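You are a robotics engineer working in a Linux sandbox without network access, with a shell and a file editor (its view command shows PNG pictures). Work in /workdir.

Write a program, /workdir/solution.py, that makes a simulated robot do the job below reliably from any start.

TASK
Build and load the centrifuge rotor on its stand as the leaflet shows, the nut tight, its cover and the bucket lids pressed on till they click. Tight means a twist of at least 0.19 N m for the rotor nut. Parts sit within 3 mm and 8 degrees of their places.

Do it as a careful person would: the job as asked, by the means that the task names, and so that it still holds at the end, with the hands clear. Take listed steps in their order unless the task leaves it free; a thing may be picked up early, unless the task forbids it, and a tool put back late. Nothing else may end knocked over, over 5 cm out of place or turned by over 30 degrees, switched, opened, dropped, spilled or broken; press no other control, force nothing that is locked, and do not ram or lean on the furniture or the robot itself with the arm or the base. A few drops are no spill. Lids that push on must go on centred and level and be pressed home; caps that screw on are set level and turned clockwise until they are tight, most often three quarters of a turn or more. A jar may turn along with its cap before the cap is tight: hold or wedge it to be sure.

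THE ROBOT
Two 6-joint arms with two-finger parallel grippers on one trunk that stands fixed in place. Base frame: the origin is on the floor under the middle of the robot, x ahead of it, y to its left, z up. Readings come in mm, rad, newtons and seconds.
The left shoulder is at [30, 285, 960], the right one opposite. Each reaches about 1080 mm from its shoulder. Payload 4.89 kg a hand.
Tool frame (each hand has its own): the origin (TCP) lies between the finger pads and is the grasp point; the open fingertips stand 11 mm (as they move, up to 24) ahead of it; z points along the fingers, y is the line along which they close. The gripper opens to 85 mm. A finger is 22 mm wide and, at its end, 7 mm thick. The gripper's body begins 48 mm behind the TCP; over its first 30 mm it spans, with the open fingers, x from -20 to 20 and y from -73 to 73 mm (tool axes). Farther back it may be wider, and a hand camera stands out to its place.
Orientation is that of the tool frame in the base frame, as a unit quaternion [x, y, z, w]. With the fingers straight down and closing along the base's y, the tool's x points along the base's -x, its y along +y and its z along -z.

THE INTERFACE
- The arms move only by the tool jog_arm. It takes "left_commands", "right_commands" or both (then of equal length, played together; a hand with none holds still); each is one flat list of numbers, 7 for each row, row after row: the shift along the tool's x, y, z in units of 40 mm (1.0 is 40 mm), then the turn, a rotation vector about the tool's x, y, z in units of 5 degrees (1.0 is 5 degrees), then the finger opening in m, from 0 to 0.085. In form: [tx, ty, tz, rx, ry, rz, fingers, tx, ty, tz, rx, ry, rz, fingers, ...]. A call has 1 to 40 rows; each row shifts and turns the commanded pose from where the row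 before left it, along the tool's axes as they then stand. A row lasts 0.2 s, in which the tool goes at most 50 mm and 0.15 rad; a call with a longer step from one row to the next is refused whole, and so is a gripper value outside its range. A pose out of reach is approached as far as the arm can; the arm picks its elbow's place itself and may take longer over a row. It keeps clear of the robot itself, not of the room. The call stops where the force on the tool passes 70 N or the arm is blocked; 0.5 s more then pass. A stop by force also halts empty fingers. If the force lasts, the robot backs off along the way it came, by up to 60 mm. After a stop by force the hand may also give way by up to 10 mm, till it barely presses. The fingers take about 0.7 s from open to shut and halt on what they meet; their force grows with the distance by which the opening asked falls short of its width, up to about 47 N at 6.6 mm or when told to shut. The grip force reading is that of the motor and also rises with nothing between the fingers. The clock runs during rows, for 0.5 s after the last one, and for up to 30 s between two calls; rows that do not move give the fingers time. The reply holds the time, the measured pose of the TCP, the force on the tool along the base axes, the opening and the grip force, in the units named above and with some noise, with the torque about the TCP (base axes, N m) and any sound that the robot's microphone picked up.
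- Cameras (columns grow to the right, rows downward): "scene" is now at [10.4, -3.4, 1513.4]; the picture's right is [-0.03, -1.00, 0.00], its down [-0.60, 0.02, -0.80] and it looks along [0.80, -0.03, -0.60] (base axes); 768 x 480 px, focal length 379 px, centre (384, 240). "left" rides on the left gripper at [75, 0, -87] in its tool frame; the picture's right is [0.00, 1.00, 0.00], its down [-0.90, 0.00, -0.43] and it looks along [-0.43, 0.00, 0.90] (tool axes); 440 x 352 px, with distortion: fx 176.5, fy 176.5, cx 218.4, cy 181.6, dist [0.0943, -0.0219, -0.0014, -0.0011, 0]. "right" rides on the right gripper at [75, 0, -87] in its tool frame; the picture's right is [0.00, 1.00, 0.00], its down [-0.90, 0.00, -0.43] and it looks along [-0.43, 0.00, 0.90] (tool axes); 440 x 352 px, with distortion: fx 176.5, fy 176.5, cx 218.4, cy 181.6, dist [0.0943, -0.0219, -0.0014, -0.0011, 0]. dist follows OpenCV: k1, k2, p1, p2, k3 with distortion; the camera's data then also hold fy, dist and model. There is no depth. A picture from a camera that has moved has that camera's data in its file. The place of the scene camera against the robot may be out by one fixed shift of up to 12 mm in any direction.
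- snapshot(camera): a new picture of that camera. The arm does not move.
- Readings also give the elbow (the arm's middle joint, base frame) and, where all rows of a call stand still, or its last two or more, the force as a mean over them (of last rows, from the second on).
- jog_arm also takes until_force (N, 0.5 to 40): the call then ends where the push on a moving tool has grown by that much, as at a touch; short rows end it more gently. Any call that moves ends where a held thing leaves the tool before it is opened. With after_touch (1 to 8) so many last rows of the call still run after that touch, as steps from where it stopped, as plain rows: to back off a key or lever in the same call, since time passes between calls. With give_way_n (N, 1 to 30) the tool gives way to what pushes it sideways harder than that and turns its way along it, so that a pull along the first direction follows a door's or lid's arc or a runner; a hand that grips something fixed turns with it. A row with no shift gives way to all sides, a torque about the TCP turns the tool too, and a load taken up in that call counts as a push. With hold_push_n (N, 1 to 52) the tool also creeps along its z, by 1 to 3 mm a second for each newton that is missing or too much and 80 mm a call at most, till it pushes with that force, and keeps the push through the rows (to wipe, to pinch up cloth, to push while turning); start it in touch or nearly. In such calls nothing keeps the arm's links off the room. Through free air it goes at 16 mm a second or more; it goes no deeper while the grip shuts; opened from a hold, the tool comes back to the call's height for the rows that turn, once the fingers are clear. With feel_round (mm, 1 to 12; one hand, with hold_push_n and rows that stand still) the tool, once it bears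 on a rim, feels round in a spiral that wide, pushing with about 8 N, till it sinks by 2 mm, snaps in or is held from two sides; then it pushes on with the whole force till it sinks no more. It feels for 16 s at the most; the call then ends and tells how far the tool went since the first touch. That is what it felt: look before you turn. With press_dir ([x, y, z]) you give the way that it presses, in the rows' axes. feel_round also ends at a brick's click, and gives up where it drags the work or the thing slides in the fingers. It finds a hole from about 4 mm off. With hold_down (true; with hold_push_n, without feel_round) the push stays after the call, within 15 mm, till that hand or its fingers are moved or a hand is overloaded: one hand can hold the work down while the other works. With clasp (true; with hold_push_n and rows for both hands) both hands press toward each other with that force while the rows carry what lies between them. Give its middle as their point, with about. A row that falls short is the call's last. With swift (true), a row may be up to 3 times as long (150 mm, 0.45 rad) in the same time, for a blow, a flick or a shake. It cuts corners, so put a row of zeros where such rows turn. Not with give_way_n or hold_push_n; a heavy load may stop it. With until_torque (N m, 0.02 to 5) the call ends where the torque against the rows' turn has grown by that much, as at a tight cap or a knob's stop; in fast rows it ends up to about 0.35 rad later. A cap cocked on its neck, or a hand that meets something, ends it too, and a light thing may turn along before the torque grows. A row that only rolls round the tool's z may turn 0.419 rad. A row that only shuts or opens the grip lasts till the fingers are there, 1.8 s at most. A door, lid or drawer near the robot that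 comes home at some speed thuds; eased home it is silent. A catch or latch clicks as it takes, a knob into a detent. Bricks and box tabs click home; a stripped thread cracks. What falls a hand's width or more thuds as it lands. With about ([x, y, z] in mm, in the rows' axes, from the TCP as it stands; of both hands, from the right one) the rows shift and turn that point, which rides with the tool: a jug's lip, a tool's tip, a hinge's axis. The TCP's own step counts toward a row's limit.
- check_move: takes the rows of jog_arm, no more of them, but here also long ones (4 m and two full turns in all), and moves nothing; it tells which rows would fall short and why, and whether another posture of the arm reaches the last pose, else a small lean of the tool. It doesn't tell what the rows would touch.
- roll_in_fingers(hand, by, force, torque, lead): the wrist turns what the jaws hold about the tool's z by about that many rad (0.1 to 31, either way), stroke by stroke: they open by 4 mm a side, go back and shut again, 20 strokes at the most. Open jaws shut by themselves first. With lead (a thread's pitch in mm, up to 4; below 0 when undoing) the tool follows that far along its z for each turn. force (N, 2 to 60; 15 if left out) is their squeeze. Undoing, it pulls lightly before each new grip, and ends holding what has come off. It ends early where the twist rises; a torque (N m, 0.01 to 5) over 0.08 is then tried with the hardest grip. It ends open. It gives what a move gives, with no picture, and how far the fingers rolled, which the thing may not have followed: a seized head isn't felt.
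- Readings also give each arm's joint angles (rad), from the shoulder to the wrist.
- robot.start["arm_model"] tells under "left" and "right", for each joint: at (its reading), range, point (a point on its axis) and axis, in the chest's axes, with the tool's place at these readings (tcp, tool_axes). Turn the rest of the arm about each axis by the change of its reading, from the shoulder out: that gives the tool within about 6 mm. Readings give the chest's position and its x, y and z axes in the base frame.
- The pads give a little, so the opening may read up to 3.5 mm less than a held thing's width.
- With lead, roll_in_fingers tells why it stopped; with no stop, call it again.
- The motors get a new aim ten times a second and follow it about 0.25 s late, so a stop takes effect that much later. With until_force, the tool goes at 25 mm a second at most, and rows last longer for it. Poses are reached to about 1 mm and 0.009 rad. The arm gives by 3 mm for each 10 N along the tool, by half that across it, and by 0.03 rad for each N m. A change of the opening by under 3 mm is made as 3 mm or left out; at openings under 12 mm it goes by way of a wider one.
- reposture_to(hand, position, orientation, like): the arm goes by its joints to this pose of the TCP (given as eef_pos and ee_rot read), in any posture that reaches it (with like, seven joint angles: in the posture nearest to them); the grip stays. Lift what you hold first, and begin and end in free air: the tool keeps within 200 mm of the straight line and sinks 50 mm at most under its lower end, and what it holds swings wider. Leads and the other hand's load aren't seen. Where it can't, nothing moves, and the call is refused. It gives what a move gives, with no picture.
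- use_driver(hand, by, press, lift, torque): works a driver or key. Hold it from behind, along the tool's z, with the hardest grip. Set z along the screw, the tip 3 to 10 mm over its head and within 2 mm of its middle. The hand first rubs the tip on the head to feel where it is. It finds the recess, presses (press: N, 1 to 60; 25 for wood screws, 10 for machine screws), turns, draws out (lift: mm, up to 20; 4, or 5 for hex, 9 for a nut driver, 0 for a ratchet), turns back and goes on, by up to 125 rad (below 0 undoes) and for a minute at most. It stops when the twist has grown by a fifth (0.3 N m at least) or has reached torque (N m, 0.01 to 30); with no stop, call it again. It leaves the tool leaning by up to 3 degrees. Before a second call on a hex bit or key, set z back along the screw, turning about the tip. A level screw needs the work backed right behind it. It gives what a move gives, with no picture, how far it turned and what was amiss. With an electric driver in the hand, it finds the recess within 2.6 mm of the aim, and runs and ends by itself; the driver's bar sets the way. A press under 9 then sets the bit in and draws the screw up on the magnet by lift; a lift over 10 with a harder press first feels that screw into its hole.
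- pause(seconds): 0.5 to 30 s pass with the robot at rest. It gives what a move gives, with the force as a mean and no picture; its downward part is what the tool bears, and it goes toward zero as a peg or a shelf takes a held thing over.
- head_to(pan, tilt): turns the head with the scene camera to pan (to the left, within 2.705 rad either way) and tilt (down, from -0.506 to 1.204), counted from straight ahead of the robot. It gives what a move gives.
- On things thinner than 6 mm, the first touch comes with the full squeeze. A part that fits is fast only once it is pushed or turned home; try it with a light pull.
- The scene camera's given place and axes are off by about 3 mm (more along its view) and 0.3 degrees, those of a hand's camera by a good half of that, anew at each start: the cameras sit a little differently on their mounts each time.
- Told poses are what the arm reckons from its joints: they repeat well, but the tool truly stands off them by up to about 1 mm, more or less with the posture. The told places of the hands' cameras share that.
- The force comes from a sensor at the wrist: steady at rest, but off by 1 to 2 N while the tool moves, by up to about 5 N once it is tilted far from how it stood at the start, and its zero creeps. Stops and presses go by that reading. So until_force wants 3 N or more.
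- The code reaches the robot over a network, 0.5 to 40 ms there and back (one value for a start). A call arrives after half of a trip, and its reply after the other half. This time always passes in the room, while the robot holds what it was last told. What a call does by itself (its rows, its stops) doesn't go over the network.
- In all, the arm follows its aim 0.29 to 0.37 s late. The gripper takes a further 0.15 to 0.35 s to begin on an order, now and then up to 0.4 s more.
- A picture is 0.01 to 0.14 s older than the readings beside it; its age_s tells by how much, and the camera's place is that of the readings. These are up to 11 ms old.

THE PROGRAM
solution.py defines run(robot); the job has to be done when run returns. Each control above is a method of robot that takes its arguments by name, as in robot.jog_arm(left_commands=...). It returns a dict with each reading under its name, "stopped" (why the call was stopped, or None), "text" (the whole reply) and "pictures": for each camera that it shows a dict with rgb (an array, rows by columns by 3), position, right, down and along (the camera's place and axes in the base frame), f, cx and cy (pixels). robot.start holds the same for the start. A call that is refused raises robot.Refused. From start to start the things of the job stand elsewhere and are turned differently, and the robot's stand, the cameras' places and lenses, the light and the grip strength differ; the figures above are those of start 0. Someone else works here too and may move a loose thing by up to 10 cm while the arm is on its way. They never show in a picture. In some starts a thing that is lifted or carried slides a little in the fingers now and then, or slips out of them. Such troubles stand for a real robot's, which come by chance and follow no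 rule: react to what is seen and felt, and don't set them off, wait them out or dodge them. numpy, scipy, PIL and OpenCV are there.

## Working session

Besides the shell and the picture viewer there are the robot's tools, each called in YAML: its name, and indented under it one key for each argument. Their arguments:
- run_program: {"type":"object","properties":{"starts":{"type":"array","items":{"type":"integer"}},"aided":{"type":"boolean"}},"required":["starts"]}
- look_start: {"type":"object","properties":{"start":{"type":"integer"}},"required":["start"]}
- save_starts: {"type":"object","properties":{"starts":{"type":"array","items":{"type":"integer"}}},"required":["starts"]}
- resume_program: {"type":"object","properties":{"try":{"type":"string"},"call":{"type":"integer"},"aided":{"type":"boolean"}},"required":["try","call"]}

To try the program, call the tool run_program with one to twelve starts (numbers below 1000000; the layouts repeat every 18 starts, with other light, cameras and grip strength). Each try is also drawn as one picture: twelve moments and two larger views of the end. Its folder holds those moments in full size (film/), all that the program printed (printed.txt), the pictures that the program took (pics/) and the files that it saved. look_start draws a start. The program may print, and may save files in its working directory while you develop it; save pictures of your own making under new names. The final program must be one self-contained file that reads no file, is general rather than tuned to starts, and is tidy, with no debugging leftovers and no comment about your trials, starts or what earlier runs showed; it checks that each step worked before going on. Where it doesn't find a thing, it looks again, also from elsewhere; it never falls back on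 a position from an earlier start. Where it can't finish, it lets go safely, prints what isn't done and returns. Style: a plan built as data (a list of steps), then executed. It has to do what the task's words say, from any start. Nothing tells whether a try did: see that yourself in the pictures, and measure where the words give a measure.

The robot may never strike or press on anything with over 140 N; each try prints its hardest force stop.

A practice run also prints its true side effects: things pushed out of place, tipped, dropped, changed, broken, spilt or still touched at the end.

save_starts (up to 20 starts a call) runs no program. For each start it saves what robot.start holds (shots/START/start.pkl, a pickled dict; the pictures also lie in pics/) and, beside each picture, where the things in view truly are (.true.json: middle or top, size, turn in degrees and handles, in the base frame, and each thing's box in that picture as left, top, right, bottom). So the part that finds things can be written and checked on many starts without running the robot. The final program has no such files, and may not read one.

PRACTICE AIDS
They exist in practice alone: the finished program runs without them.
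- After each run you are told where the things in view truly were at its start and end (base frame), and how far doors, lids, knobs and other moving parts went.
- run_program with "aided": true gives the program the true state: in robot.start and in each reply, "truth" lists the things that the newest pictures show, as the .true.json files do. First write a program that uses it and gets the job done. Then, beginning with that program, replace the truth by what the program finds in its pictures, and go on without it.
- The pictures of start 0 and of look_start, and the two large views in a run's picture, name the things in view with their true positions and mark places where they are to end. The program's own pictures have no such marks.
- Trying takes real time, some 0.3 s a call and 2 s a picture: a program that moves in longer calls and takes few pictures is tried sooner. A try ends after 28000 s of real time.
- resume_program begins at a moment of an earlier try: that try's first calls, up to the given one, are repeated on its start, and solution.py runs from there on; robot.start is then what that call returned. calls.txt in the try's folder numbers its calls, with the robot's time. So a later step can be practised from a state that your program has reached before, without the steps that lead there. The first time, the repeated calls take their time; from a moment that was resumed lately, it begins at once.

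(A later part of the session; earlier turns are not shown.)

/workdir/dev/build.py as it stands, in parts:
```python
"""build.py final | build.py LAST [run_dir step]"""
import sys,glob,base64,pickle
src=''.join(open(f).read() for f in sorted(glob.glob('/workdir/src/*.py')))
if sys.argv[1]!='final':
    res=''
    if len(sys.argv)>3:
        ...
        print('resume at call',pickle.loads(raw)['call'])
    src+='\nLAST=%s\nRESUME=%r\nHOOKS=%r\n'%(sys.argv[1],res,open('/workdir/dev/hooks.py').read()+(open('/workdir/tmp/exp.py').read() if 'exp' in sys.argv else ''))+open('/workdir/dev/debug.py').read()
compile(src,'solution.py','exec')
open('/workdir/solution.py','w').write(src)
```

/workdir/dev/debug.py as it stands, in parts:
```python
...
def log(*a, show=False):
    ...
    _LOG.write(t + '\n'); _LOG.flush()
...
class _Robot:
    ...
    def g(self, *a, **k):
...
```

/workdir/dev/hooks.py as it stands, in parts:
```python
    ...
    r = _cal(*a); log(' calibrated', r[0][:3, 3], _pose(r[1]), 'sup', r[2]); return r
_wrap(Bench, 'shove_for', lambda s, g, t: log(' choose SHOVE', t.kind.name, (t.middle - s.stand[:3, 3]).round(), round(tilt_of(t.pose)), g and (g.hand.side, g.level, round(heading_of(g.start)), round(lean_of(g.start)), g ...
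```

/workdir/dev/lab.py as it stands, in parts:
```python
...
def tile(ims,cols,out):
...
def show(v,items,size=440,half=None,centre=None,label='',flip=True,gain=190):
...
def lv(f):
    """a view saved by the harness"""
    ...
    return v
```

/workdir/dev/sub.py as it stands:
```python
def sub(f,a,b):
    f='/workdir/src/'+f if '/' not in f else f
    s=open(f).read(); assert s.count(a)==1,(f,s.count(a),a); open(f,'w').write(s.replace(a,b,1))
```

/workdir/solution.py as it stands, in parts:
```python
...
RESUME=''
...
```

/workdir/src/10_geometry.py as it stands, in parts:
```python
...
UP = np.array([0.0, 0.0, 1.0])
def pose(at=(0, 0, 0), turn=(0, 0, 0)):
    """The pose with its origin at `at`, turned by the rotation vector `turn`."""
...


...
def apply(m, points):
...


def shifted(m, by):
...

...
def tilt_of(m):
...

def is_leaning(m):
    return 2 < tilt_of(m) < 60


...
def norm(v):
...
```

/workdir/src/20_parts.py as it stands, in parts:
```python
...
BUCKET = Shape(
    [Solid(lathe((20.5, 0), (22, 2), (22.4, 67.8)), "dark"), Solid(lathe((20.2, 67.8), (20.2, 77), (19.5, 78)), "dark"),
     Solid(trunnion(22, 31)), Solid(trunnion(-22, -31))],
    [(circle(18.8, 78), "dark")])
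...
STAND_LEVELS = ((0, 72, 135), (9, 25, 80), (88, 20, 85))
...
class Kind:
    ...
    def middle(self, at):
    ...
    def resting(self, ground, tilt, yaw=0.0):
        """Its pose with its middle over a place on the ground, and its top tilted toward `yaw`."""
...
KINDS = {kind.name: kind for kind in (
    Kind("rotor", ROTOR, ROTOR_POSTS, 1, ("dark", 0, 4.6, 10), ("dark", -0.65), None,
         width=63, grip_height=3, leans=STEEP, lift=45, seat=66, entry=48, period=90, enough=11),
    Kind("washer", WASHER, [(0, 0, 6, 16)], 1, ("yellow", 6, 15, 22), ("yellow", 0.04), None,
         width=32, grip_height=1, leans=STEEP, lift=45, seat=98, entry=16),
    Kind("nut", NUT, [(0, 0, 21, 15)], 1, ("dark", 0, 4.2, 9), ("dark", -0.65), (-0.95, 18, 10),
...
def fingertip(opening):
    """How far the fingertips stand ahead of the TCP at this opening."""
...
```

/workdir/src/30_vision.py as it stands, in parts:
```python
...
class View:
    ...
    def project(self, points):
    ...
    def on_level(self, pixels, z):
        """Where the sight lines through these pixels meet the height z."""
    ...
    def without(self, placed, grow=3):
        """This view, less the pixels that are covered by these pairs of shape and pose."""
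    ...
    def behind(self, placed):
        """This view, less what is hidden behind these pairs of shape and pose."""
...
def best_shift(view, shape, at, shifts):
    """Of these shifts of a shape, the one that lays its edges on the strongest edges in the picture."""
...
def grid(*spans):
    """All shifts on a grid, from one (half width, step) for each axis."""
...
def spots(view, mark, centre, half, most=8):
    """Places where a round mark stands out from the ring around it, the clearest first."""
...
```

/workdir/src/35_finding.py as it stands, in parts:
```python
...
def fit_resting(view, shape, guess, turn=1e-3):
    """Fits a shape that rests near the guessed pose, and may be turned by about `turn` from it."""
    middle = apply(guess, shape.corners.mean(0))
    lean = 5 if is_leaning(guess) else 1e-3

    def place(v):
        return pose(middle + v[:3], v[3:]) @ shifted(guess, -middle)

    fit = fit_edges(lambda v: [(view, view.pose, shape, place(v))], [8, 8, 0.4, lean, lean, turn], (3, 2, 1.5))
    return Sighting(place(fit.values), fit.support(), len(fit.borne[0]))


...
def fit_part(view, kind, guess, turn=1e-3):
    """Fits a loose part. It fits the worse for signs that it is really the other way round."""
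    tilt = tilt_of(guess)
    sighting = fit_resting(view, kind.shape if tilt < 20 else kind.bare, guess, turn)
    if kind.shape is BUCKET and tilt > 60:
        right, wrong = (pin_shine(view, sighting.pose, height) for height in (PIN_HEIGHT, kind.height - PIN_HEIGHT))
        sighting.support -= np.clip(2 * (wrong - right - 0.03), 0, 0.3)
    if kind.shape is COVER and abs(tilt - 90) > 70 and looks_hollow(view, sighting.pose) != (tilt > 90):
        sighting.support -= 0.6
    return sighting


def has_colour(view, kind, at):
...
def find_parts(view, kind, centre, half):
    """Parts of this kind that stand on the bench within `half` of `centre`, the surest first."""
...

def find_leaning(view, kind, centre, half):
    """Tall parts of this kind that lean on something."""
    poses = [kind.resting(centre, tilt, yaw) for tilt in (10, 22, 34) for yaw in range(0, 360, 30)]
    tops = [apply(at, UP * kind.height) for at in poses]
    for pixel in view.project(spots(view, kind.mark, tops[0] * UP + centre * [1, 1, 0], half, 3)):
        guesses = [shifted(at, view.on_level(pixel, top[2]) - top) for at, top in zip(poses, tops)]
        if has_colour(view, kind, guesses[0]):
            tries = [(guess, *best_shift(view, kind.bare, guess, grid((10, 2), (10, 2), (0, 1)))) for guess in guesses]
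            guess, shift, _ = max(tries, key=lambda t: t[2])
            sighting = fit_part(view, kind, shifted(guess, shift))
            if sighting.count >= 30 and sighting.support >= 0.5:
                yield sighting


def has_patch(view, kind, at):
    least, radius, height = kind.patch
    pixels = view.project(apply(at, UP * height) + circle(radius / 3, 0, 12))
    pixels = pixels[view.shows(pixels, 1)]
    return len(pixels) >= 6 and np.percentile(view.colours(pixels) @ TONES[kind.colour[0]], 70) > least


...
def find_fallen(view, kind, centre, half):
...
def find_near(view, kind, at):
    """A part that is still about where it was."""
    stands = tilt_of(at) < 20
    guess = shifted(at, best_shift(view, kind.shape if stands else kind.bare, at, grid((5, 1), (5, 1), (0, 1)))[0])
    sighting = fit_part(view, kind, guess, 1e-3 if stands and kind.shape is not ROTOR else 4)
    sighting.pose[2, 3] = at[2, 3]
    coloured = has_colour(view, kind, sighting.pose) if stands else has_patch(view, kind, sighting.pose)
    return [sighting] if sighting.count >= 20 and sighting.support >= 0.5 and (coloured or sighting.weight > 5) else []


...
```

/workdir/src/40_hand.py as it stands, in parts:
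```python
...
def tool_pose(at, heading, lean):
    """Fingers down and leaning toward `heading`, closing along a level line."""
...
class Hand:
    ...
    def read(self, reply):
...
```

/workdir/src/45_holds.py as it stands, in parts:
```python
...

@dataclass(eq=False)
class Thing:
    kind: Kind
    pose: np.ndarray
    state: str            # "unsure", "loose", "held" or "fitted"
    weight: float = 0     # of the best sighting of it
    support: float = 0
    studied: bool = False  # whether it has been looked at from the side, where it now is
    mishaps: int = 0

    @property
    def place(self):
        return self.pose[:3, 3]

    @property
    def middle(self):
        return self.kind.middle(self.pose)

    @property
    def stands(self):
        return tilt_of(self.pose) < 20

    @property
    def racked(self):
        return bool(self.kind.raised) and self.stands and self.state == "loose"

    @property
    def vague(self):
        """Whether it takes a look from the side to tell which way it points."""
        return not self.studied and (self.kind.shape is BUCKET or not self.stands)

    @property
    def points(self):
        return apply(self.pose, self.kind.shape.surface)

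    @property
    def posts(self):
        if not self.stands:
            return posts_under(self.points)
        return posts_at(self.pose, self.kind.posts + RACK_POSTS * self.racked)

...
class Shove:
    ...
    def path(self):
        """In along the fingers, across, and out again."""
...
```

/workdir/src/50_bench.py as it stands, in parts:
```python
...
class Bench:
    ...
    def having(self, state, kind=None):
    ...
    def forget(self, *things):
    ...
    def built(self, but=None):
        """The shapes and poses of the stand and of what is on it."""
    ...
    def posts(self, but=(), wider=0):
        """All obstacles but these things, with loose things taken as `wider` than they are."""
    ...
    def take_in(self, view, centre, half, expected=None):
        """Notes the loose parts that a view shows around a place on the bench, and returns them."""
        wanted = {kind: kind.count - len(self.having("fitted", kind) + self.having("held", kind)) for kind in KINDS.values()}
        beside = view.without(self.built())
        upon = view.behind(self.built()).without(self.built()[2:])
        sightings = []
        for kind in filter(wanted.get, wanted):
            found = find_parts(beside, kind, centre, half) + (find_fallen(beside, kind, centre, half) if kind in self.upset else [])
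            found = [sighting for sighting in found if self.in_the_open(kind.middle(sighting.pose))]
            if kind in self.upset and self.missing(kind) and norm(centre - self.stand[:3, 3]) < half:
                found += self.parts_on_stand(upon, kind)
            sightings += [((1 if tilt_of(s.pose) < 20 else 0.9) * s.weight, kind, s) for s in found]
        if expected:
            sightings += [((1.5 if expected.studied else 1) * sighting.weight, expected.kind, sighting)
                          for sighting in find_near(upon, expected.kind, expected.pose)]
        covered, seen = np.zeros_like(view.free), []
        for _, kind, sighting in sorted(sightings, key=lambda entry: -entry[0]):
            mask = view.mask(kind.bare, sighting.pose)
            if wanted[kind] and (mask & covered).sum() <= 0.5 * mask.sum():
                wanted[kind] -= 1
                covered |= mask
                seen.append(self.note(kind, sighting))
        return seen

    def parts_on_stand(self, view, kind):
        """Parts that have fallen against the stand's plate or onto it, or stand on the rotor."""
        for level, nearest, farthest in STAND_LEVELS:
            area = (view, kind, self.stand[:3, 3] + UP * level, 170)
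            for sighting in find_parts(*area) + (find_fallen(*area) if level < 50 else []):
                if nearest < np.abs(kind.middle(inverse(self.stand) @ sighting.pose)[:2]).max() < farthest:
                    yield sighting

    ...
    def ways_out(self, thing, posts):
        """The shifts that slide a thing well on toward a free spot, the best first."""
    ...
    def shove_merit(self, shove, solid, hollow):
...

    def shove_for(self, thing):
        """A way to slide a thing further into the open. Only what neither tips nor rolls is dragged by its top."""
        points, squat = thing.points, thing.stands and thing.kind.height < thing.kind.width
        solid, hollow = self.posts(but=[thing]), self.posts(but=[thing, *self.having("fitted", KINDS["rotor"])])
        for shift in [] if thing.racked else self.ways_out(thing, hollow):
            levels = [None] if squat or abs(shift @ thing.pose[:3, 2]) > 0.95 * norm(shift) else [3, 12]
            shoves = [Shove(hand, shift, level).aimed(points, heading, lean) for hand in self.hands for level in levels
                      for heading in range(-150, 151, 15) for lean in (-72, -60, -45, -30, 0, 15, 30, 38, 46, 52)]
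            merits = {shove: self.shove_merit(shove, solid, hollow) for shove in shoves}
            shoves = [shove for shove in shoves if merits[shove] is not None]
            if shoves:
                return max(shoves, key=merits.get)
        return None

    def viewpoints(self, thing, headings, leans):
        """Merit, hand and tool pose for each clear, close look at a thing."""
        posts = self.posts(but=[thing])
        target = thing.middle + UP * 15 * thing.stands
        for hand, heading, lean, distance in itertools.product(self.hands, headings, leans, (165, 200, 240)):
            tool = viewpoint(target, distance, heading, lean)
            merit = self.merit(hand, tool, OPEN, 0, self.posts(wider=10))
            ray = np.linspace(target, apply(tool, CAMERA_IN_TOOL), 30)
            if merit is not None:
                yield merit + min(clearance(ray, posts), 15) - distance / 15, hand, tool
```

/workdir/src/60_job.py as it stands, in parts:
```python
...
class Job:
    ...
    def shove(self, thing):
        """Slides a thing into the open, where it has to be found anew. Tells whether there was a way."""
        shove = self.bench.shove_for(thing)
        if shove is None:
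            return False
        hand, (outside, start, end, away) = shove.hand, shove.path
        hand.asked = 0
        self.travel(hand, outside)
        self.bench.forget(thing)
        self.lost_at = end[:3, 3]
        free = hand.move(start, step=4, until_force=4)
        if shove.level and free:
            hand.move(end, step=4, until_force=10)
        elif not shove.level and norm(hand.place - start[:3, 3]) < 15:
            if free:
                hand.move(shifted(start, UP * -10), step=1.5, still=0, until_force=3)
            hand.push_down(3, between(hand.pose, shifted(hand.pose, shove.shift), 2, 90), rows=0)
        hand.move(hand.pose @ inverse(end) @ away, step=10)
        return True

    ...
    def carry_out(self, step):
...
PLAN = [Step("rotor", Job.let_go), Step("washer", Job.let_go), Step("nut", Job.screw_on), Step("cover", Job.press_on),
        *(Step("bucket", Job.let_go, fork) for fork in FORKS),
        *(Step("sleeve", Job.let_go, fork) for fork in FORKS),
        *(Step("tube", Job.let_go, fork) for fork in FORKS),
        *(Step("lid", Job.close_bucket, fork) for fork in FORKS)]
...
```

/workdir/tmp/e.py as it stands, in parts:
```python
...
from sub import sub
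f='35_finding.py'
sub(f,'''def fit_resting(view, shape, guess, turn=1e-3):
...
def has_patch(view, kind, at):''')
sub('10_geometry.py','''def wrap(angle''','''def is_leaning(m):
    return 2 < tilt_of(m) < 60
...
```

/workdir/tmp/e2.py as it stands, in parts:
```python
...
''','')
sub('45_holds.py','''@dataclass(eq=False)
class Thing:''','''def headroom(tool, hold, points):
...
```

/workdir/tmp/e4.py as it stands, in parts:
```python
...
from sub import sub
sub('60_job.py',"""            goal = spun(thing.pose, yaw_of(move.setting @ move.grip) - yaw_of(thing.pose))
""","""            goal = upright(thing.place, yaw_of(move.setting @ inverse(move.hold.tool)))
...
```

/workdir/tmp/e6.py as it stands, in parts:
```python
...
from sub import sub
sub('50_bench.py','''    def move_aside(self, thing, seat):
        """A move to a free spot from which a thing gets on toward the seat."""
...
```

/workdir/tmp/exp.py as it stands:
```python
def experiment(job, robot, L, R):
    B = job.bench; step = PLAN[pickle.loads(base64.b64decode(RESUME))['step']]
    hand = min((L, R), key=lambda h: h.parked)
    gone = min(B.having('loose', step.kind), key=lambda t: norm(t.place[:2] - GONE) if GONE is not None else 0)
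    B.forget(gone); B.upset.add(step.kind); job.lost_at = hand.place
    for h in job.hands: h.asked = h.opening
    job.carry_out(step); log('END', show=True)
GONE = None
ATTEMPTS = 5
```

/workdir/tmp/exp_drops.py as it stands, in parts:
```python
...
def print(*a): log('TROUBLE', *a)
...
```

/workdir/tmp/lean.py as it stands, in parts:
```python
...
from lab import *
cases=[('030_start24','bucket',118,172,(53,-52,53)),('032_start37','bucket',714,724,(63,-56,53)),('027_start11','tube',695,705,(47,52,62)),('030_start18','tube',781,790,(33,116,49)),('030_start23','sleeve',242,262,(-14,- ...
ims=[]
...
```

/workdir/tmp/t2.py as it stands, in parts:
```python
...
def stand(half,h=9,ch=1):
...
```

View /workdir/tmp/a.png

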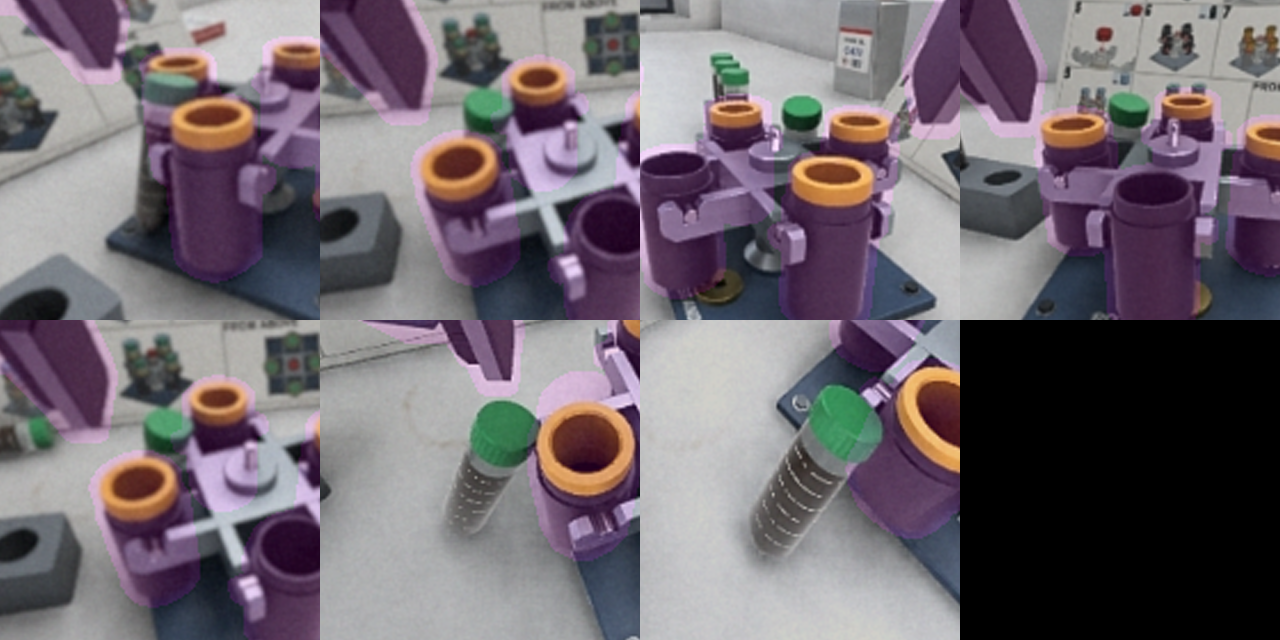

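```bash
cd /workdir && cat > tmp/lean2.py <<'E'
import sys,time; sys.path.insert(0,'/workdir/dev')
from lab import *
ims=[]
kind=KINDS['tube']
for f,true,level in [('030_start18/v0783',(33,116,49),0),('030_start18/v0785',(33,116,49),0),('027_start11/v0697',(47,52,62),9),('027_start11/v0715',(47,52,62),9)]:
    v=lv('runs/%s.pkl'%f); B=v.bench
    upon=v.behind(B.built()).without(B.built()[2:])
    centre=B.stand[:3,3]+UP*level
    tt=[t for t in v.r['truth'] if 'crude' in t['name'] and norm(np.array(t['centre'])-[820,50,950]-np.array(true)+[0,0,50])<30]; print(tt)
    tilt=tt[0]['tilt'] if tt else 15
    S=[fit_part(upon,kind,kind.resting(centre+[true[0],true[1],0],tilt,yaw)) for yaw in range(0,360,10)]
    s=max(S,key=lambda s:s.weight); print(f,'at truth',kind.middle(s.pose)-B.stand[:3,3],tilt_of(s.pose),math.degrees(math.atan2(s.pose[1,2],s.pose[0,2])),s.support,s.count)
    ims.append(show(upon,[(kind.bare,s.pose)],320))
    for s in find_leaning(upon,kind,centre,170): 
        print('   ',kind.middle(s.pose)-B.stand[:3,3],tilt_of(s.pose),math.degrees(math.atan2(s.pose[1,2],s.pose[0,2])),s.support,s.count)
        ims.append(show(upon,[(kind.bare,s.pose)],320))
tile(ims,4,'tmp/a.png')
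E
python3 tmp/lean2.py
```

```text
[{'name': 'crude oil tube', 'centre': [853.0, 166.0, 949.0], 'size': [30.0, 30.0, 105.0], 'yaw': -60.0, 'tilt': 27, 'foot_top_z': [893.0, 1005.0]}]
030_start18/v0783 at truth [ 36.1  113.23  48.91] 23.620627445661906 -110.41250819435685 0.9180327868852459 61
    [44.54 75.29 46.29] 31.152896749057067 117.13895611521441 0.8285714285714286 35
[{'name': 'crude oil tube', 'centre': [853.0, 166.0, 949.0], 'size': [30.0, 30.0, 105.0], 'yaw': -60.0, 'tilt': 27, 'foot_top_z': [893.0, 1005.0]}]
030_start18/v0785 at truth [ 32.13 115.32  49.11] 26.20058078204078 -93.7388169571067 0.8289473684210527 76
[{'name': 'crude oil tube', 'centre': [867.0, 102.0, 962.0], 'size': [30.0, 30.0, 105.0], 'yaw': -56.0, 'tilt': 15, 'foot_top_z': [906.0, 1018.0]}]
027_start11/v0697 at truth [52.38 48.71 61.16] 14.727330493179041 -63.18705839010729 0.6363636363636364 11
[{'name': 'crude oil tube', 'centre': [867.0, 102.0, 962.0], 'size': [30.0, 30.0, 105.0], 'yaw': -56.0, 'tilt': 15, 'foot_top_z': [906.0, 1018.0]}]
027_start11/v0715 at truth [47.   52.   61.13] 14.999999999999996 140.0 0.0 0
```

View /workdir/tmp/a.png

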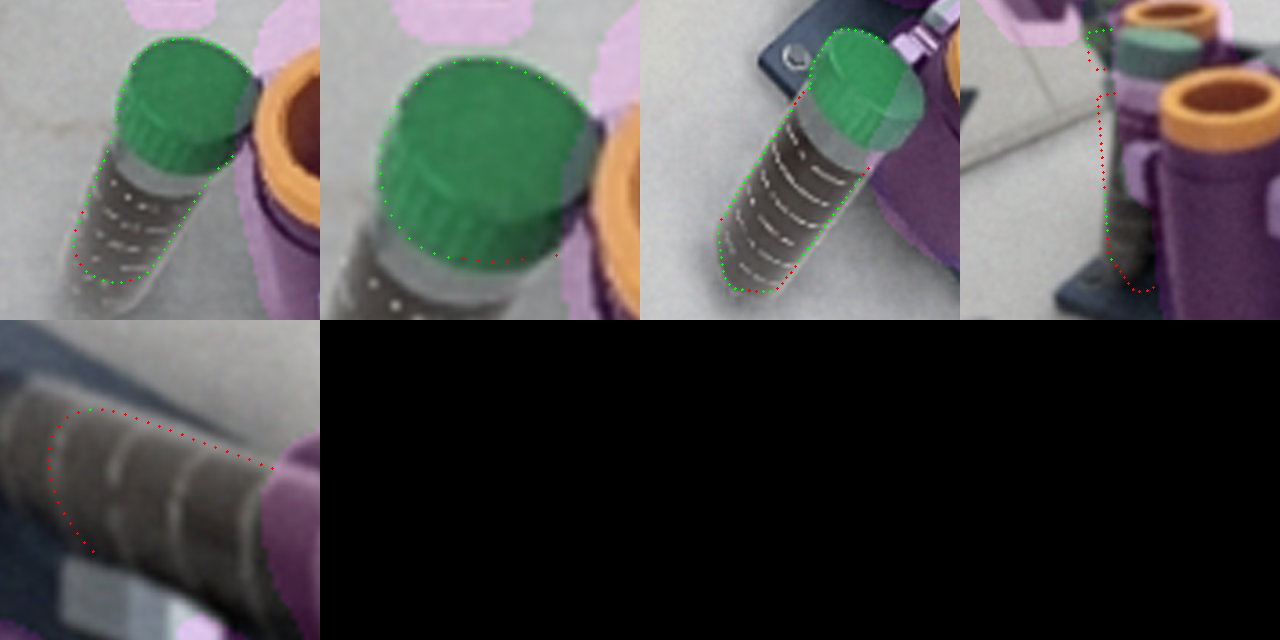

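```bash
cd /workdir && python3 - <<'E'
import sys; sys.path.insert(0,'dev')
from sub import sub
sub('10_geometry.py','''def is_leaning(m):
    return 2 < tilt_of(m) < 60
''','''def is_standing(m):
    return tilt_of(m) <= 3


def is_leaning(m):
    return 3 < tilt_of(m) < 60
''')
s=open('src/35_finding.py').read()
a=s.index('def find_leaning('); b=s.index('def has_patch(')
s=s[:a]+'''def find_leaning(view, kind, centre, half):
    """Tall parts of this kind that lean on something."""
    poses = [kind.resting(centre, tilt, yaw) for tilt in (12, 28) for yaw in range(0, 360, 30)]
    tops = [apply(at, UP * kind.height) for at in poses]
    shifts = grid((6, 2), (6, 2), (0, 1))
    for pixel in view.project(spots(view, kind.mark, centre + UP * kind.height, half, 3)):
        guesses = [shifted(at, view.on_level(pixel, top[2]) - top) for at, top in zip(poses, tops)]
        if has_colour(view, kind, guesses[0]):
            fits = [fit_part(view, kind, shifted(guess, best_shift(view, kind.bare, guess, shifts)[0])) for guess in guesses]
            sighting = max(fits, key=lambda s: s.weight)
            if sighting.count >= 20 and sighting.support >= 0.5:
                yield sighting


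'''+s[b:]
open('src/35_finding.py','w').write(s)
sub('35_finding.py','''    tilt = tilt_of(guess)
    sighting = fit_resting(view, kind.shape if tilt < 20 else kind.bare, guess, turn)''','''    tilt = tilt_of(guess)
    sighting = fit_resting(view, kind.shape if is_standing(guess) else kind.bare, guess, turn)''')
sub('35_finding.py','stands = tilt_of(at) < 20','stands = is_standing(at)')
sub('45_holds.py','return tilt_of(self.pose) < 20','return is_standing(self.pose)')
sub('50_bench.py','(1 if tilt_of(s.pose) < 20 else 0.9)','(1 if is_standing(s.pose) else 0.9)')
E
grep -n "tilt_of" src/*.py; sed -i "s/ if not v.shows.*/ if not v.shows(v.project(B.stand[:3,3]+true)) or norm(v.eye-B.stand[:3,3]-true)>400: continue/; s/('030_start24','bucket',118,172/('030_start24','bucket',118,135/; s/,('032_start37','bucket',714,724,(63,-56,53))//" tmp/lean.py; python3 tmp/lean.py
```

```text
src/10_geometry.py:64:def tilt_of(m):
src/10_geometry.py:69:    return tilt_of(m) <= 3
src/10_geometry.py:73:    return 3 < tilt_of(m) < 60
src/35_finding.py:55:    tilt = tilt_of(guess)
src/40_hand.py:25:    return 180 - tilt_of(tool)
src/50_bench.py:7:    if 45 < tilt_of(at) < 135:
start24 0120 (53, -52, 53) (52,-52,52 t21 a-71 0.77 5.7) 2s
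start24 0122 (53, -52, 53) (49,-53,52 t22 a-57 0.65 3.1) 1s
start24 0124 (53, -52, 53) (51,-54,51 t18 a-59 0.68 3.3) 2s
start24 0128 (53, -52, 53) (50,-52,52 t22 a-61 0.68 3.5) 2s
start24 0131 (53, -52, 53) (52,-52,51 t22 a-71 0.97 4.8) (45,24,52 t22 a-120 0.51 1.3) 3s
start11 0697 (47, 52, 62)  0s
start11 0699 (47, 52, 62)  1s
start11 0702 (47, 52, 62) (64,81,52 t10 a-130 0.68 1.7) 1s
start11 0704 (47, 52, 62) (50,50,61 t13 a-129 0.95 2.8) (83,58,52 t14 a-7 0.68 1.7) 1s
start18 0783 (33, 116, 49) (38,111,48 t22 a-119 0.93 4.3) 1s
start18 0785 (33, 116, 49) (32,110,52 t13 a-106 0.89 4.3) 1s
start18 0787 (33, 116, 49) (31,113,52 t13 a-114 0.73 2.5) 1s
start18 0789 (33, 116, 49) (33,116,48 t27 a-93 0.87 3.2) 1s
start23 0244 (-14, -37, 115)  1s
start23 0246 (-14, -37, 115)  0s
start23 0248 (-14, -37, 115) (-11,-40,114 t24 a-81 0.78 4.1) 1s
start23 0253 (-14, -37, 115)  1s
start23 0255 (-14, -37, 115) (-14,-34,116 t33 a-63 0.77 4.1) 0s
start23 0257 (-14, -37, 115) (-14,-34,116 t26 a-57 0.75 2.5) 0s
start23 0260 (-14, -37, 115)  0s
```

```bash
cd /workdir && python3 - <<'E'
import sys; sys.path.insert(0,'dev')
from sub import sub
sub('35_finding.py','''    middle = apply(guess, shape.corners.mean(0))
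    lean = 5 if is_leaning(guess) else 1e-3

    def place(v):
        return pose(middle + v[:3], v[3:]) @ shifted(guess, -middle)
''','''    middle, ground = apply(guess, shape.corners.mean(0)), apply(guess, shape.corners)[:, 2].min()
    lean = 8 if is_leaning(guess) else 1e-3

    def place(v):
        at = pose(middle + v[:3], v[3:]) @ shifted(guess, -middle)
        return shifted(at, UP * (ground + v[2] - apply(at, shape.corners)[:, 2].min()))
''')
sub('50_bench.py','''        """Parts that have fallen against the stand's plate or onto it, or stand on the rotor."""
        for level, nearest, farthest in STAND_LEVELS:
            area = (view, kind, self.stand[:3, 3] + UP * level, 170)
            for sighting in find_parts(*area) + (find_fallen(*area) if level < 50 else []):
''','''        """Parts that have fallen against the stand's plate, onto it, or onto the rotor."""
        for level, nearest, farthest in STAND_LEVELS:
            area = (view, kind, self.stand[:3, 3] + UP * level, 170)
            leaning = find_leaning(*area) if kind.height > 40 else ()
            for sighting in (*find_parts(*area), *find_fallen(*area), *leaning):
''')
s=open('src/45_holds.py').read()
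a=s.index('@dataclass(eq=False)\nclass Shove')
s=s[:a]+'''@dataclass(eq=False)
class Shove:
    """How shut fingertips slide a thing along."""
    hand: Hand
    start: np.ndarray
    shift: np.ndarray
    presses: bool  # whether they drag it by its top, rather than push it

    @property
    def path(self):
        """In along the fingers, across, and out again."""
        end, back = shifted(self.start, self.shift), pose(UP * -100)
        return [self.start @ back, self.start, end, end @ back]


def shove_start(points, way, level, heading, lean):
    """Shut fingertips behind these points and `level` over the lowest, or else, with no level, on top of them."""
    tool, low, high = tool_pose((0, 0, 0), heading, lean), points.min(0), points.max(0)
    fingers = apply(tool, grid((11, 11), (8, 8), (20, 2)) + UP * (fingertip(0) - 20))
    rise = (low[2] + level if level else high[2] + 4) - fingers[:, 2].min()
    tips = fingers[fingers[:, 2] + rise < high[2] + 4.5]
    over = ((low + high) / 2 - tips.mean(0)) * [1, 1, 0]
    ahead = (points @ way).min() - ((tips + over) @ way).max() - 5 if level else np.ptp(points @ way) / 7
    return shifted(tool, UP * rise + over + way * ahead)


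def shove_starts(thing, shift):
    """Where a shove can start, and whether it presses.

    A bucket is hooked by its mouth. Only what neither tips nor rolls is dragged by its top.
    """
    kind, points, way = thing.kind, thing.points, shift / norm(shift)
    headings = range(-150, 151, 15)
    if kind.shape is BUCKET and tilt_of(thing.pose) < 45:
        for heading, lean in itertools.product(range(0, 360, 15), (0, 8)):
            yield thing.pose @ tool_pose(UP * (kind.height - 20), heading, lean) @ pose(UP * -fingertip(0)), False
        return
    steady = thing.stands and kind.height < kind.width or abs(way @ thing.pose[:3, 2]) > 0.95
    for level in [None] if steady else [3, 12]:
        for heading, lean in itertools.product(headings, (-72, -60, -45, -30, 0, 15, 30, 38, 46, 52)):
            yield shove_start(points, way, level, heading, lean), steady
'''
open('src/45_holds.py','w').write(s)
s=open('src/50_bench.py').read()
a=s.index('    def shove_for('); b=s.index('    def viewpoints(')
s=s[:a]+'''    def shove_for(self, thing):
        """A way to slide a thing further into the open."""
        solid, hollow = self.posts(but=[thing]), self.posts(but=[thing, *self.having("fitted", KINDS["rotor"])])
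        for shift in [] if thing.racked else self.ways_out(thing, hollow):
            shoves = [Shove(hand, start, shift, presses) for start, presses in shove_starts(thing, shift) for hand in self.hands]
            merits = {shove: self.shove_merit(shove, solid, hollow) for shove in shoves}
            shoves = [shove for shove in shoves if merits[shove] is not None]
            if shoves:
                return max(shoves, key=merits.get)
        return None

'''+s[b:]
open('src/50_bench.py','w').write(s)
sub('60_job.py','if shove.level and free:','if free and not shove.presses:')
sub('60_job.py','elif not shove.level and norm','elif shove.presses and norm')
sub('/workdir/dev/hooks.py','g.hand.side, g.level,','g.hand.side, g.presses,')
E
python3 tmp/lean.py; sed -i 's/^GONE = .*/GONE = None/' tmp/exp.py; grep -n "STEP\|DROP\|drop" runs/030_start24/log.txt | head -20; grep -n "STEP\|DROP" runs/027_start11/log.txt | tail -4;  grep -n "STEP\|DROP" runs/030_start23/log.txt | tail -3; grep -n "STEP\|DROP" runs/030_start18/log.txt | tail -3
```

```text
start24 0120 (53, -52, 53) (52,-52,53 t21 a-71 0.78 5.8) 2s
start24 0122 (53, -52, 53) (49,-53,52 t21 a-57 0.68 3.6) 1s
start24 0124 (53, -52, 53) (50,-54,52 t19 a-58 0.68 3.3) 2s
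start24 0128 (53, -52, 53) (49,-53,52 t21 a-59 0.68 3.6) 2s
start24 0131 (53, -52, 53) (52,-51,52 t22 a-72 0.97 4.7) (45,25,52 t22 a-120 0.50 1.3) 3s
start11 0697 (47, 52, 62)  0s
start11 0699 (47, 52, 62)  1s
start11 0702 (47, 52, 62) (64,78,52 t14 a-131 0.74 2.2) 1s
start11 0704 (47, 52, 62) (51,53,61 t14 a-117 0.95 2.8) (89,60,52 t15 a-145 0.75 1.8) 1s
start18 0783 (33, 116, 49) (36,111,50 t22 a-120 0.93 4.3) 1s
start18 0785 (33, 116, 49) (32,110,52 t13 a-106 0.89 4.3) 1s
start18 0787 (33, 116, 49) (33,102,52 t9 a158 0.82 2.7) 1s
start18 0789 (33, 116, 49) (32,116,49 t26 a-94 0.87 3.2) 1s
start23 0244 (-14, -37, 115) (73,-70,27 t21 a-145 0.51 1.2) 1s
start23 0246 (-14, -37, 115)  0s
start23 0248 (-14, -37, 115) (-6,-35,116 t36 a-102 0.72 3.5) 1s
start23 0253 (-14, -37, 115) (99,-74,26 t15 a-122 0.50 0.8) 1s
start23 0255 (-14, -37, 115) (-14,-34,116 t33 a-63 0.75 4.0) 0s
start23 0257 (-14, -37, 115) (-14,-34,116 t25 a-55 0.77 2.6) 0s
start23 0260 (-14, -37, 115)  0s
31:[25 68s] STEP 0 rotor None
57:[42 107s] STEP 1 washer None
84:[60 136s] STEP 2 nut None
112:[79 333s] STEP 3 cover None
145:[103 380s] STEP 4 bucket 0
166:[117 419s] DROPPED bucket R 45 [ 62.43 -14.91 190.1 ]
289:[195 727s] STEP 5 bucket 1
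304:[206 748s] DROPPED bucket R 90 [  7.03  24.69 231.5 ]
447:[294 1105s] STEP 6 bucket 3
468:[308 1141s] DROPPED bucket R 90 [  15.53 -104.91  187.5 ]
631:[411 1514s] STEP 7 bucket 2
1412:[961 2751s] STEP 17 lid 1
1427:[972 2782s] DROPPED lid R 30 [ -2.19  66.03 190.05]
1550:[1071 2990s] STEP 18 lid 3
1551:[1071 2990s] STEP 19 lid 2
509:[329 942s] STEP 10 sleeve 3
551:[358 1013s] DROPPED sleeve R 45 [ -9.88 -71.03 173.02]
638:[415 1160s] STEP 11 sleeve 2
1287:[825 2309s] STEP 14 tube 3
1303:[837 2340s] DROPPED tube R 130 [  5.73  17.51 259.39]
1366:[876 2420s] STEP 15 tube 2
```

```bash
cd /workdir && grep -n "STEP\|DROP" runs/027_start11/log.txt | awk -F'[][ ]' '$2<720' | tail -3; grep -n "STEP\|DROP" runs/030_start23/log.txt | awk -F'[][ ]' '$2<260' | tail -3; sed -n 146,150p runs/030_start24/log.txt | cut -c1-220; grep -n "choose" runs/030_start24/log.txt | sed -n 5,8p | cut -c1-200; cat > tmp/exp_after.py <<'E'
def experiment(job, robot, L, R):
    B = job.bench; step = PLAN[pickle.loads(base64.b64decode(RESUME))['step']]
    hand = min((L, R), key=lambda h: h.parked)
    gone = min(B.having('loose', step.kind), key=lambda t: norm(t.place[:2] - GONE) if GONE is not None else 0)
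    B.forget(gone); B.upset.add(step.kind); job.lost_at = hand.place
    for h in job.hands: h.asked = h.opening
    job.carry_out(step); log('END', show=True)
ATTEMPTS = 5
E
cat > dev/after.sh <<'E'
#!/bin/bash
# after.sh RUN STEP DROPCALL : resume just after a forced drop
cd /workdir
G=$(awk -F'[][ ]' -v c=$3 '$2<=c' runs/$1/log.txt | grep " choose " | tail -1 | sed -E 's/.* at \[ *([-0-9.]+) +([-0-9.]+).*/(\1,\2)/')
(cat tmp/exp_after.py; echo "GONE = $G") > tmp/exp.py; tail -1 tmp/exp.py
python3 dev/build.py 20 $1 $2 exp
E
chmod +x dev/after.sh; dev/after.sh 030_start24 4 117
```

```text
1003:[695 1983s] DROPPED tube R 70 [ 59.11  23.23 237.15]
1014:[704 2008s] STEP 13 tube 1
1032:[718 2043s] DROPPED tube R 70 [  4.81  89.63 237.75]
284:[187 558s] DROPPED sleeve R 90 [ 41.92 -29.83 172.42]
356:[230 666s] STEP 9 sleeve 1
371:[241 689s] DROPPED sleeve R 90 [ -8.58  24.67 203.12]
[103 380s]  choose left bucket at [866. -94. 939.] tilt 0: h-39 l24 -> [887.  51. 922.] tilt 0 h20 l24 merit 24.1
[104 390s]     jog_arm l 29 {} [ 451.1  449.8 1252.5] F [-0.3 -0.3  0.4] T [ 0.04 -0.05  0.  ] o 0.00 | 
[105 397s]     jog_arm r 30 {} [ 869.9  -92.7 1031.9] F [-0.4  0.  -1. ] T [ 0.02 -0.09  0.02] o 85.20 | 
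[106 397s]   look right
[106 397s]  seen [('bucket', [859.7, -190.6], 0, 0.93, 9.1, '[-0.69  0.62 -0.27] dyaw 0.2 tilt 0'), ('bucket', [866.4, -95.0], 0, 0.9, 7.1, '[-1.37 -0.05  0.17] dyaw 0.3 tilt 0')]
146:[103 380s]  choose left bucket at [866. -94. 939.] tilt 0: h-39 l24 -> [887.  51. 922.] tilt 0 h20 l24 merit 24.1
152:[106 397s]  choose right bucket at [866. -95. 939.] tilt 0: h-27 l24 -> [887.  51. 922.] tilt 0 h30 l24 merit 23.3
251:[174 673s]  choose right bucket at [ 869. -277.  939.] tilt 0: h-69 l24 -> [887.  50. 922.] tilt 0 h29 l24 merit 20.3
256:[176 680s]  choose right bucket at [ 860. -189.  939.] tilt 0: h-69 l24 -> [887.  50. 922.] tilt 0 h29 l24 merit 20.3
GONE = (866.,-95.)
resume at call 103
```

resume_program:
  try: "030_start24"
  call: 117
  aided: true

```text
start 24: the program ran to its end; ended at 513 s after 37 calls; force stops 0; side effects: none; picture: runs/033_start24/film.png
truly, at the start (base frame, mm): centrifuge rotor middle [697.0, 346.0, 916.0], turned -101.0 degrees; clamp washer middle [670.0, 140.0, 903.0], turned -124.0 degrees; rotor bucket middle [865.0, -95.0, 939.0], turned -57.0 degrees; tube sleeve middle [712.0, -121.0, 923.0], turned -66.0 degrees; crude oil tube middle [932.0, 395.0, 956.0], turned -110.0 degrees; rotor bucket middle [859.0, -190.0, 939.0], turned -101.0 degrees; tube sleeve middle [780.0, -230.0, 923.0], turned -88.0 degrees; crude oil tube middle [913.0, 342.0, 956.0], turned -110.0 degrees; rotor bucket middle [868.0, -278.0, 939.0], turned -101.0 degrees; tube sleeve middle [773.0, -297.0, 923.0], turned -58.0 degrees; crude oil tube middle [895.0, 289.0, 956.0], turned -110.0 degrees; rotor bucket middle [982.0, -385.0, 939.0], turned -106.0 degrees; tube sleeve middle [749.0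, -412.0, 923.0], turned -65.0 degrees; crude oil tube middle [876.0, 237.0, 956.0], turned -110.0 degrees; rotor nut middle [594.0, 44.0, 910.0], turned -106.0 degrees; nut cover middle [620.0, -18.0, 906.0], turned -89.0 degrees
truly, at the end (base frame, mm): centrifuge rotor middle [820.0, 50.0, 982.0], turned -90.0 degrees; clamp washer middle [820.0, 49.0, 1001.0], turned -135.0 degrees; rotor bucket middle [886.0, 50.0, 960.0], turned 0.0 degrees; tube sleeve middle [712.0, -121.0, 923.0], turned -66.0 degrees; crude oil tube middle [932.0, 395.0, 956.0], turned -110.0 degrees; rotor bucket middle [859.0, -190.0, 939.0], turned -101.0 degrees; tube sleeve middle [780.0, -230.0, 923.0], turned -88.0 degrees; crude oil tube middle [913.0, 342.0, 956.0], turned -110.0 degrees; rotor bucket middle [868.0, -278.0, 939.0], turned -101.0 degrees; tube sleeve middle [773.0, -297.0, 923.0], turned -58.0 degrees; crude oil tube middle [895.0, 289.0, 956.0], turned -110.0 degrees; rotor bucket middle [982.0, -385.0, 939.0], turned -106.0 degrees; tube sleeve middle [749.0, -412.0, 923.0], turned -65.0 degrees; crude oil tube middle [876.0, 237.0, 956.0], turned -110.0 degrees; rotor nut middle [820.0, 50.0, 1015.0], turned 125.0 degrees; nut cover middle [820.0, 50.0, 1025.0], turned -79.0 degrees
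[140 513s] END
```

```bash
cd /workdir && cat dev/lg.sh; cut -c1-230 runs/033_start24/log.txt | grep -v "look "
```

```text
#!/bin/bash
# lg.sh run [from-step [to-step]] : the log without free-air moves
f=$(ls -d /workdir/runs/$1*|head -1)/log.txt
awk -v a="${2:-0}" -v b="${3:-99}" '/\] STEP /{s=$4} s!=""&&s>=a&&s<=b' $f | grep -v '^ \|Traceback\|  look \| seen \|jog_arm . [0-9]* {} .*| *$' | sed 's/array//g; s/true-est/te/; s/np.float64//g; s/stopped in row \([0-9]*\) ([a-z]* hand): the force on the tool changed by as much as was asked/touch@\1/g; s/ T \[[^]]*\]//; s/, .press_dir.: \[[^]]*\]//; s/  */ /g' | cut -c1-${W:-190}
[104 422s]     jog_arm r 11 {} [ 891.6  -59.4 1130.1] F [-0.6  0.7 -1.8] T [-0.02 -0.14 -0.05] o 85.20 | 
[105 422s]  seen [('tube', [877.0, 234.8], 0, 1.0, 3.6, '[-1.01  2.15 -0.66] dyaw 0.0 tilt 0'), ('bucket', [870.8, -3.7], 22, 0.63, 3.0, '[2.17 1.67 0.05] dyaw 43.2 tilt 22')]
[105 422s]  SURVEY [('l', [984.0, -386.0], 0, 0.99, 6.0), ('l', [860.0, -191.0], 0, 0.88, 4.7), ('l', [869.0, -279.0], 0, 0.86, 4.4), ('l', [871.0, -4.0], 22, 0.63, 3.0)] missing False
[105 422s]  choose right bucket at [871.  -4. 953.] tilt 22: h19 l32 -> [821. -89. 900.] tilt 0 h20 l30 merit 19.2
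[106 436s]     jog_arm r 11 {} [ 854.3  -20.  1059. ] F [-0.5  0.  -1.2] T [ 0.06 -0.11 -0.01] o 85.20 | 
[107 436s]  seen [('bucket', [873.9, -1.7], 22, 0.78, 5.0, '[-0.93 -0.3   0.05] dyaw 41.7 tilt 22')]
[107 436s]  studied loose [874.  -2. 953.] 22 0.78 true-est [-0.93 -0.3   0.05] dyaw 41.7 tilt 22
[107 436s]  choose right bucket at [874.  -2. 953.] tilt 22: h21 l26 -> [821. -89. 900.] tilt 0 h20 l15 merit 23.5
[108 442s]     jog_arm r 14 {} [ 878.6  -17.5 1051.2] F [-0.3 -0.1 -1.4] T [ 0.1  -0.05 -0.01] o 61.20 | 
[109 442s]  seen [('bucket', [873.4, -1.6], 22, 0.82, 5.5, '[-0.45 -0.4   0.17] dyaw 41.3 tilt 22')]
[110 444s]     jog_arm r 3 {} [ 878.6  -18.7 1052.1] F [ 0.   0.  -1.3] T [ 0.11 -0.02  0.  ] o 61.20 | 
[111 447s]     jog_arm r 14 {'until_force': 8} [879.3 -17.5 995.9] F [-0.2 -0.5 -1.3] T [ 0.16 -0.05  0.  ] o 61.20 | 
[112 449s]     jog_arm r 3 {} [878.6 -18.3 996.2] F [-0.3 -0.6 -1.7] T [ 0.2  -0.07  0.  ] o 61.20 | 
[113 451s]     jog_arm r 1 {} [878.6 -18.7 996.3] F [-0.4 -0.1  1.3] T [ 0.13 -0.09 -0.03] o 44.80 | 
[114 452s]     jog_arm r 3 {} [ 878.7  -18.7 1003.7] F [ 0.5 -1.6 -3.4] T [ 0.04 -0.11 -0.03] o 44.80 | 
[115 454s]     jog_arm r 4 {} [ 880.7  -21.3 1015.9] F [ 4.5 -6.1 -7.1] T [-0.35 -0.35 -0.09] o 44.80 | 
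[116 454s]  grip [ 0.09 -0.3   0.19] tilt 0.3 sup 0.71 163 true-est [-0.89 -0.56 -0.09] dyaw 41.4 tilt 20
[117 458s]     jog_arm r 16 {} [ 819.3  -87.2 1002.5] F [-0.6 -0.2 -2.1] T [ 0.05 -0.1   0.02] o 43.60 | 
[118 460s]     jog_arm r 8 {'until_force': 5} [820.2 -88.6 991.3] F [-0.5  0.6  0.2] T [-0.08 -0.13 -0.03] o 43.60 | stopped in row 6 (right hand): the force on the tool changed by as much as was asked
[119 461s]     jog_arm r 1 {} [820.3 -88.6 991.3] F [-0.2  0.2 -1. ] T [-0.03 -0.06  0.  ] o 61.60 | 
[120 463s]     jog_arm r 7 {} [ 820.4  -88.3 1029.7] F [-0.6 -0.3 -0.7] T [ 0.04 -0.11 -0.01] o 61.60 | 
[120 463s]  choose right bucket at [821. -89. 939.] tilt 0: h30 l24 -> [887.  51. 922.] tilt 0 h30 l24 merit 25.3
[121 471s]     jog_arm r 17 {} [ 822.   -85.  1032.1] F [-0.2 -0.6 -1.1] T [ 0.14 -0.03 -0.01] o 85.20 | 
[122 471s]  seen [('bucket', [826.5, -94.4], 0, 0.86, 6.8, '[-0.46 -0.6  -0.2 ] dyaw -17.0 tilt 0'), ('sleeve', [712.0, -120.7], 0, 0.82, 6.7, '[ 0.04 -0.34  0.  ] dyaw 0.0 tilt 0'), ('bucket', [859.7, -191.0], 0, 0.88, 4.7, '[-0.
[123 476s]     jog_arm r 9 {} [ 828.6  -90.1 1032.7] F [-0.4  0.4 -1.2] T [ 0.   -0.09 -0.02] o 85.20 | 
[124 476s]  seen [('bucket', [859.6, -189.9], 0, 0.83, 8.1, '[-0.62 -0.07 -0.11] dyaw 0.8 tilt 0'), ('sleeve', [711.9, -121.1], 0, 0.9, 6.9, '[ 0.06  0.13 -0.11] dyaw 0.0 tilt 0'), ('bucket', [826.6, -94.6], 0, 0.84, 6.4, '[-0.61 
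[124 476s]  studied loose [827. -95. 939.] 0 0.84 true-est [-0.61 -0.42 -0.2 ] dyaw 0.7 tilt 0
[124 476s]  choose right bucket at [827. -95. 939.] tilt 0: h12 l24 -> [887.  51. 922.] tilt 0 h30 l24 merit 25.2
[125 486s]     jog_arm r 15 {} [ 825.2  -95.1 1024.3] F [-0.2  0.5 -0.9] T [-0.08 -0.07 -0.02] o 61.20 | 
[126 486s]  seen [('bucket', [827.3, -94.8], 0, 0.94, 7.7, '[-1.32 -0.15 -0.2 ] dyaw 0.7 tilt 0'), ('bucket', [860.1, -190.5], 0, 0.97, 8.6, '[-1.12  0.55  0.06] dyaw -0.8 tilt 0')]
[127 489s]     jog_arm r 3 {} [ 826.3  -95.1 1024.4] F [-0.7  0.  -1.6] T [-0.01 -0.18  0.01] o 61.20 | 
[128 492s]     jog_arm r 10 {'until_force': 8} [825.3 -95.1 986.3] F [-0.7  0.  -1.2] T [-0.01 -0.15  0.02] o 61.20 | 
[129 494s]     jog_arm r 1 {} [825.3 -95.2 986.4] F [-1.3 -0.2 -0.5] T [ 0.02 -0.16  0.02] o 44.40 | 
[130 495s]     jog_arm r 3 {} [825.5 -95.5 994.5] F [-0.7 -0.1 -2.7] T [ 0.01 -0.17  0.  ] o 44.40 | 
[131 496s]     jog_arm r 4 {} [ 825.8  -95.2 1009.7] F [-0.6  0.  -2.6] T [ 0.   -0.15 -0.01] o 44.40 | 
[132 496s]  grip [-0.31 -0.13  0.1 ] tilt 0.2 sup 0.99 160 true-est [-1.33 -0.12 -0.61] dyaw 0.7 tilt 0
[133 500s]     jog_arm r 15 {} [ 884.8   49.1 1088.4] F [-0.6  0.  -2.7] T [ 0.02 -0.15  0.  ] o 44.40 | 
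[134 500s]  grip [-0.6  -0.16  0.25] tilt 0.2 sup 0.97 161 true-est [-0.86 -0.27 -0.32] dyaw 0.1 tilt 1
[134 500s]  sight [-0.76 -0.78  0.25] sup 0.40 rotor [-0.1] None
[135 502s]     jog_arm r 4 {} [ 885.1   48.9 1079.2] F [-0.9  0.3 -2.5] T [-0.03 -0.18 -0.02] o 44.40 | 
[136 509s]     jog_arm r 31 {'until_force': 6} [ 884.7   48.2 1014.8] F [ 1.3  0.3 -0.7] T [ 0.11 -0.12 -0.03] o 44.40 | 
[137 510s]     jog_arm r 2 {} [ 884.6   48.3 1014.4] F [ 1.6  0.5 -0.7] T [ 0.15 -0.15 -0.05] o 44.40 | 
[137 510s]  lowered True 5.85
[138 511s]     jog_arm r 1 {} [ 884.    48.3 1013.8] F [-0.9  0.  -1.2] T [ 0.02 -0.16 -0.02] o 60.80 | 
[139 513s]     jog_arm r 7 {} [ 883.7   48.4 1052.1] F [-0.8 -0.6 -1.5] T [ 0.12 -0.16  0.  ] o 60.80 | 
[140 513s]  sight [-0.28 -0.19 -0.7 ] sup 0.78 rotor [-0.3] ('bucket', array([66.84, -0.23, 22.05]), 'true-est [-1.83 -0.08 -0.54] dyaw 0.1 tilt 2')
[140 513s]  RESULT bucket 0 [([886.0, 50.0], [920.0, 1000.0], 0.0, 2)]
[140 513s] END
```

```bash
cd /workdir && dev/after.sh 027_start11 12 695
```

```text
GONE = (860.,204.)
resume at call 704
```

resume_program:
  try: "027_start11"
  call: 695
  aided: true

```text
start 11: the program ran to its end; ended at 2111 s after 34 calls; force stops 0; side effects: none; picture: runs/034_start11/film.png
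truly, at the start (base frame, mm): centrifuge rotor middle [705.0, 308.0, 916.0], turned -104.0 degrees; clamp washer middle [644.0, 88.0, 903.0], turned -87.0 degrees; rotor bucket middle [871.0, -99.0, 939.0], turned -72.0 degrees; tube sleeve middle [692.0, -36.0, 923.0], turned -71.0 degrees; crude oil tube middle [891.0, 369.0, 956.0], turned -101.0 degrees; rotor bucket middle [879.0, -215.0, 939.0], turned -115.0 degrees; tube sleeve middle [660.0, -189.0, 923.0], turned -56.0 degrees; crude oil tube middle [881.0, 314.0, 956.0], turned -101.0 degrees; rotor bucket middle [991.0, -262.0, 939.0], turned -82.0 degrees; tube sleeve middle [879.0, -295.0, 923.0], turned -66.0 degrees; crude oil tube middle [871.0, 259.0, 956.0], turned -101.0 degrees; rotor bucket middle [1002.0, -359.0, 939.0], turned -136.0 degrees; tube sleeve middle [776.0, -321.0, 923.0], turned -89.0 degrees; crude oil tube middle [860.0, 204.0, 956.0], turned -101.0 degrees; rotor nut middle [720.0, 164.0, 910.0], turned -121.0 degrees; nut cover middle [671.0, 25.0, 906.0], turned -103.0 degrees
truly, at the end (base frame, mm): centrifuge rotor middle [820.0, 50.0, 982.0], turned -89.0 degrees; clamp washer middle [772.0, 34.0, 913.0], turned -96.0 degrees; rotor bucket middle [886.0, 50.0, 961.0], turned 0.0 degrees; tube sleeve middle [635.0, 18.0, 925.0], turned 70.0 degrees; crude oil tube middle [891.0, 369.0, 956.0], turned -101.0 degrees; rotor bucket middle [818.0, 117.0, 961.0], turned 90.0 degrees; tube sleeve middle [818.0, 117.0, 985.0], turned -73.0 degrees; crude oil tube middle [881.0, 314.0, 956.0], turned -101.0 degrees; rotor bucket middle [821.0, -16.0, 961.0], turned -89.0 degrees; tube sleeve middle [886.0, 49.0, 985.0], turned -46.0 degrees; crude oil tube middle [887.0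, 49.0, 979.0], turned -69.0 degrees; rotor bucket middle [754.0, 49.0, 961.0], turned -179.0 degrees; tube sleeve middle [821.0, -16.0, 985.0], turned 87.0 degrees; crude oil tube middle [867.0, 102.0, 962.0], turned -56.0 degrees; rotor nut middle [680.0, 164.0, 910.0], turned -144.0 degrees; nut cover middle [661.0, 24.0, 906.0], turned -106.0 degrees
[720 2070s] TROUBLE tube for fork 0: the tube is not where it was
[738 2111s] END
```

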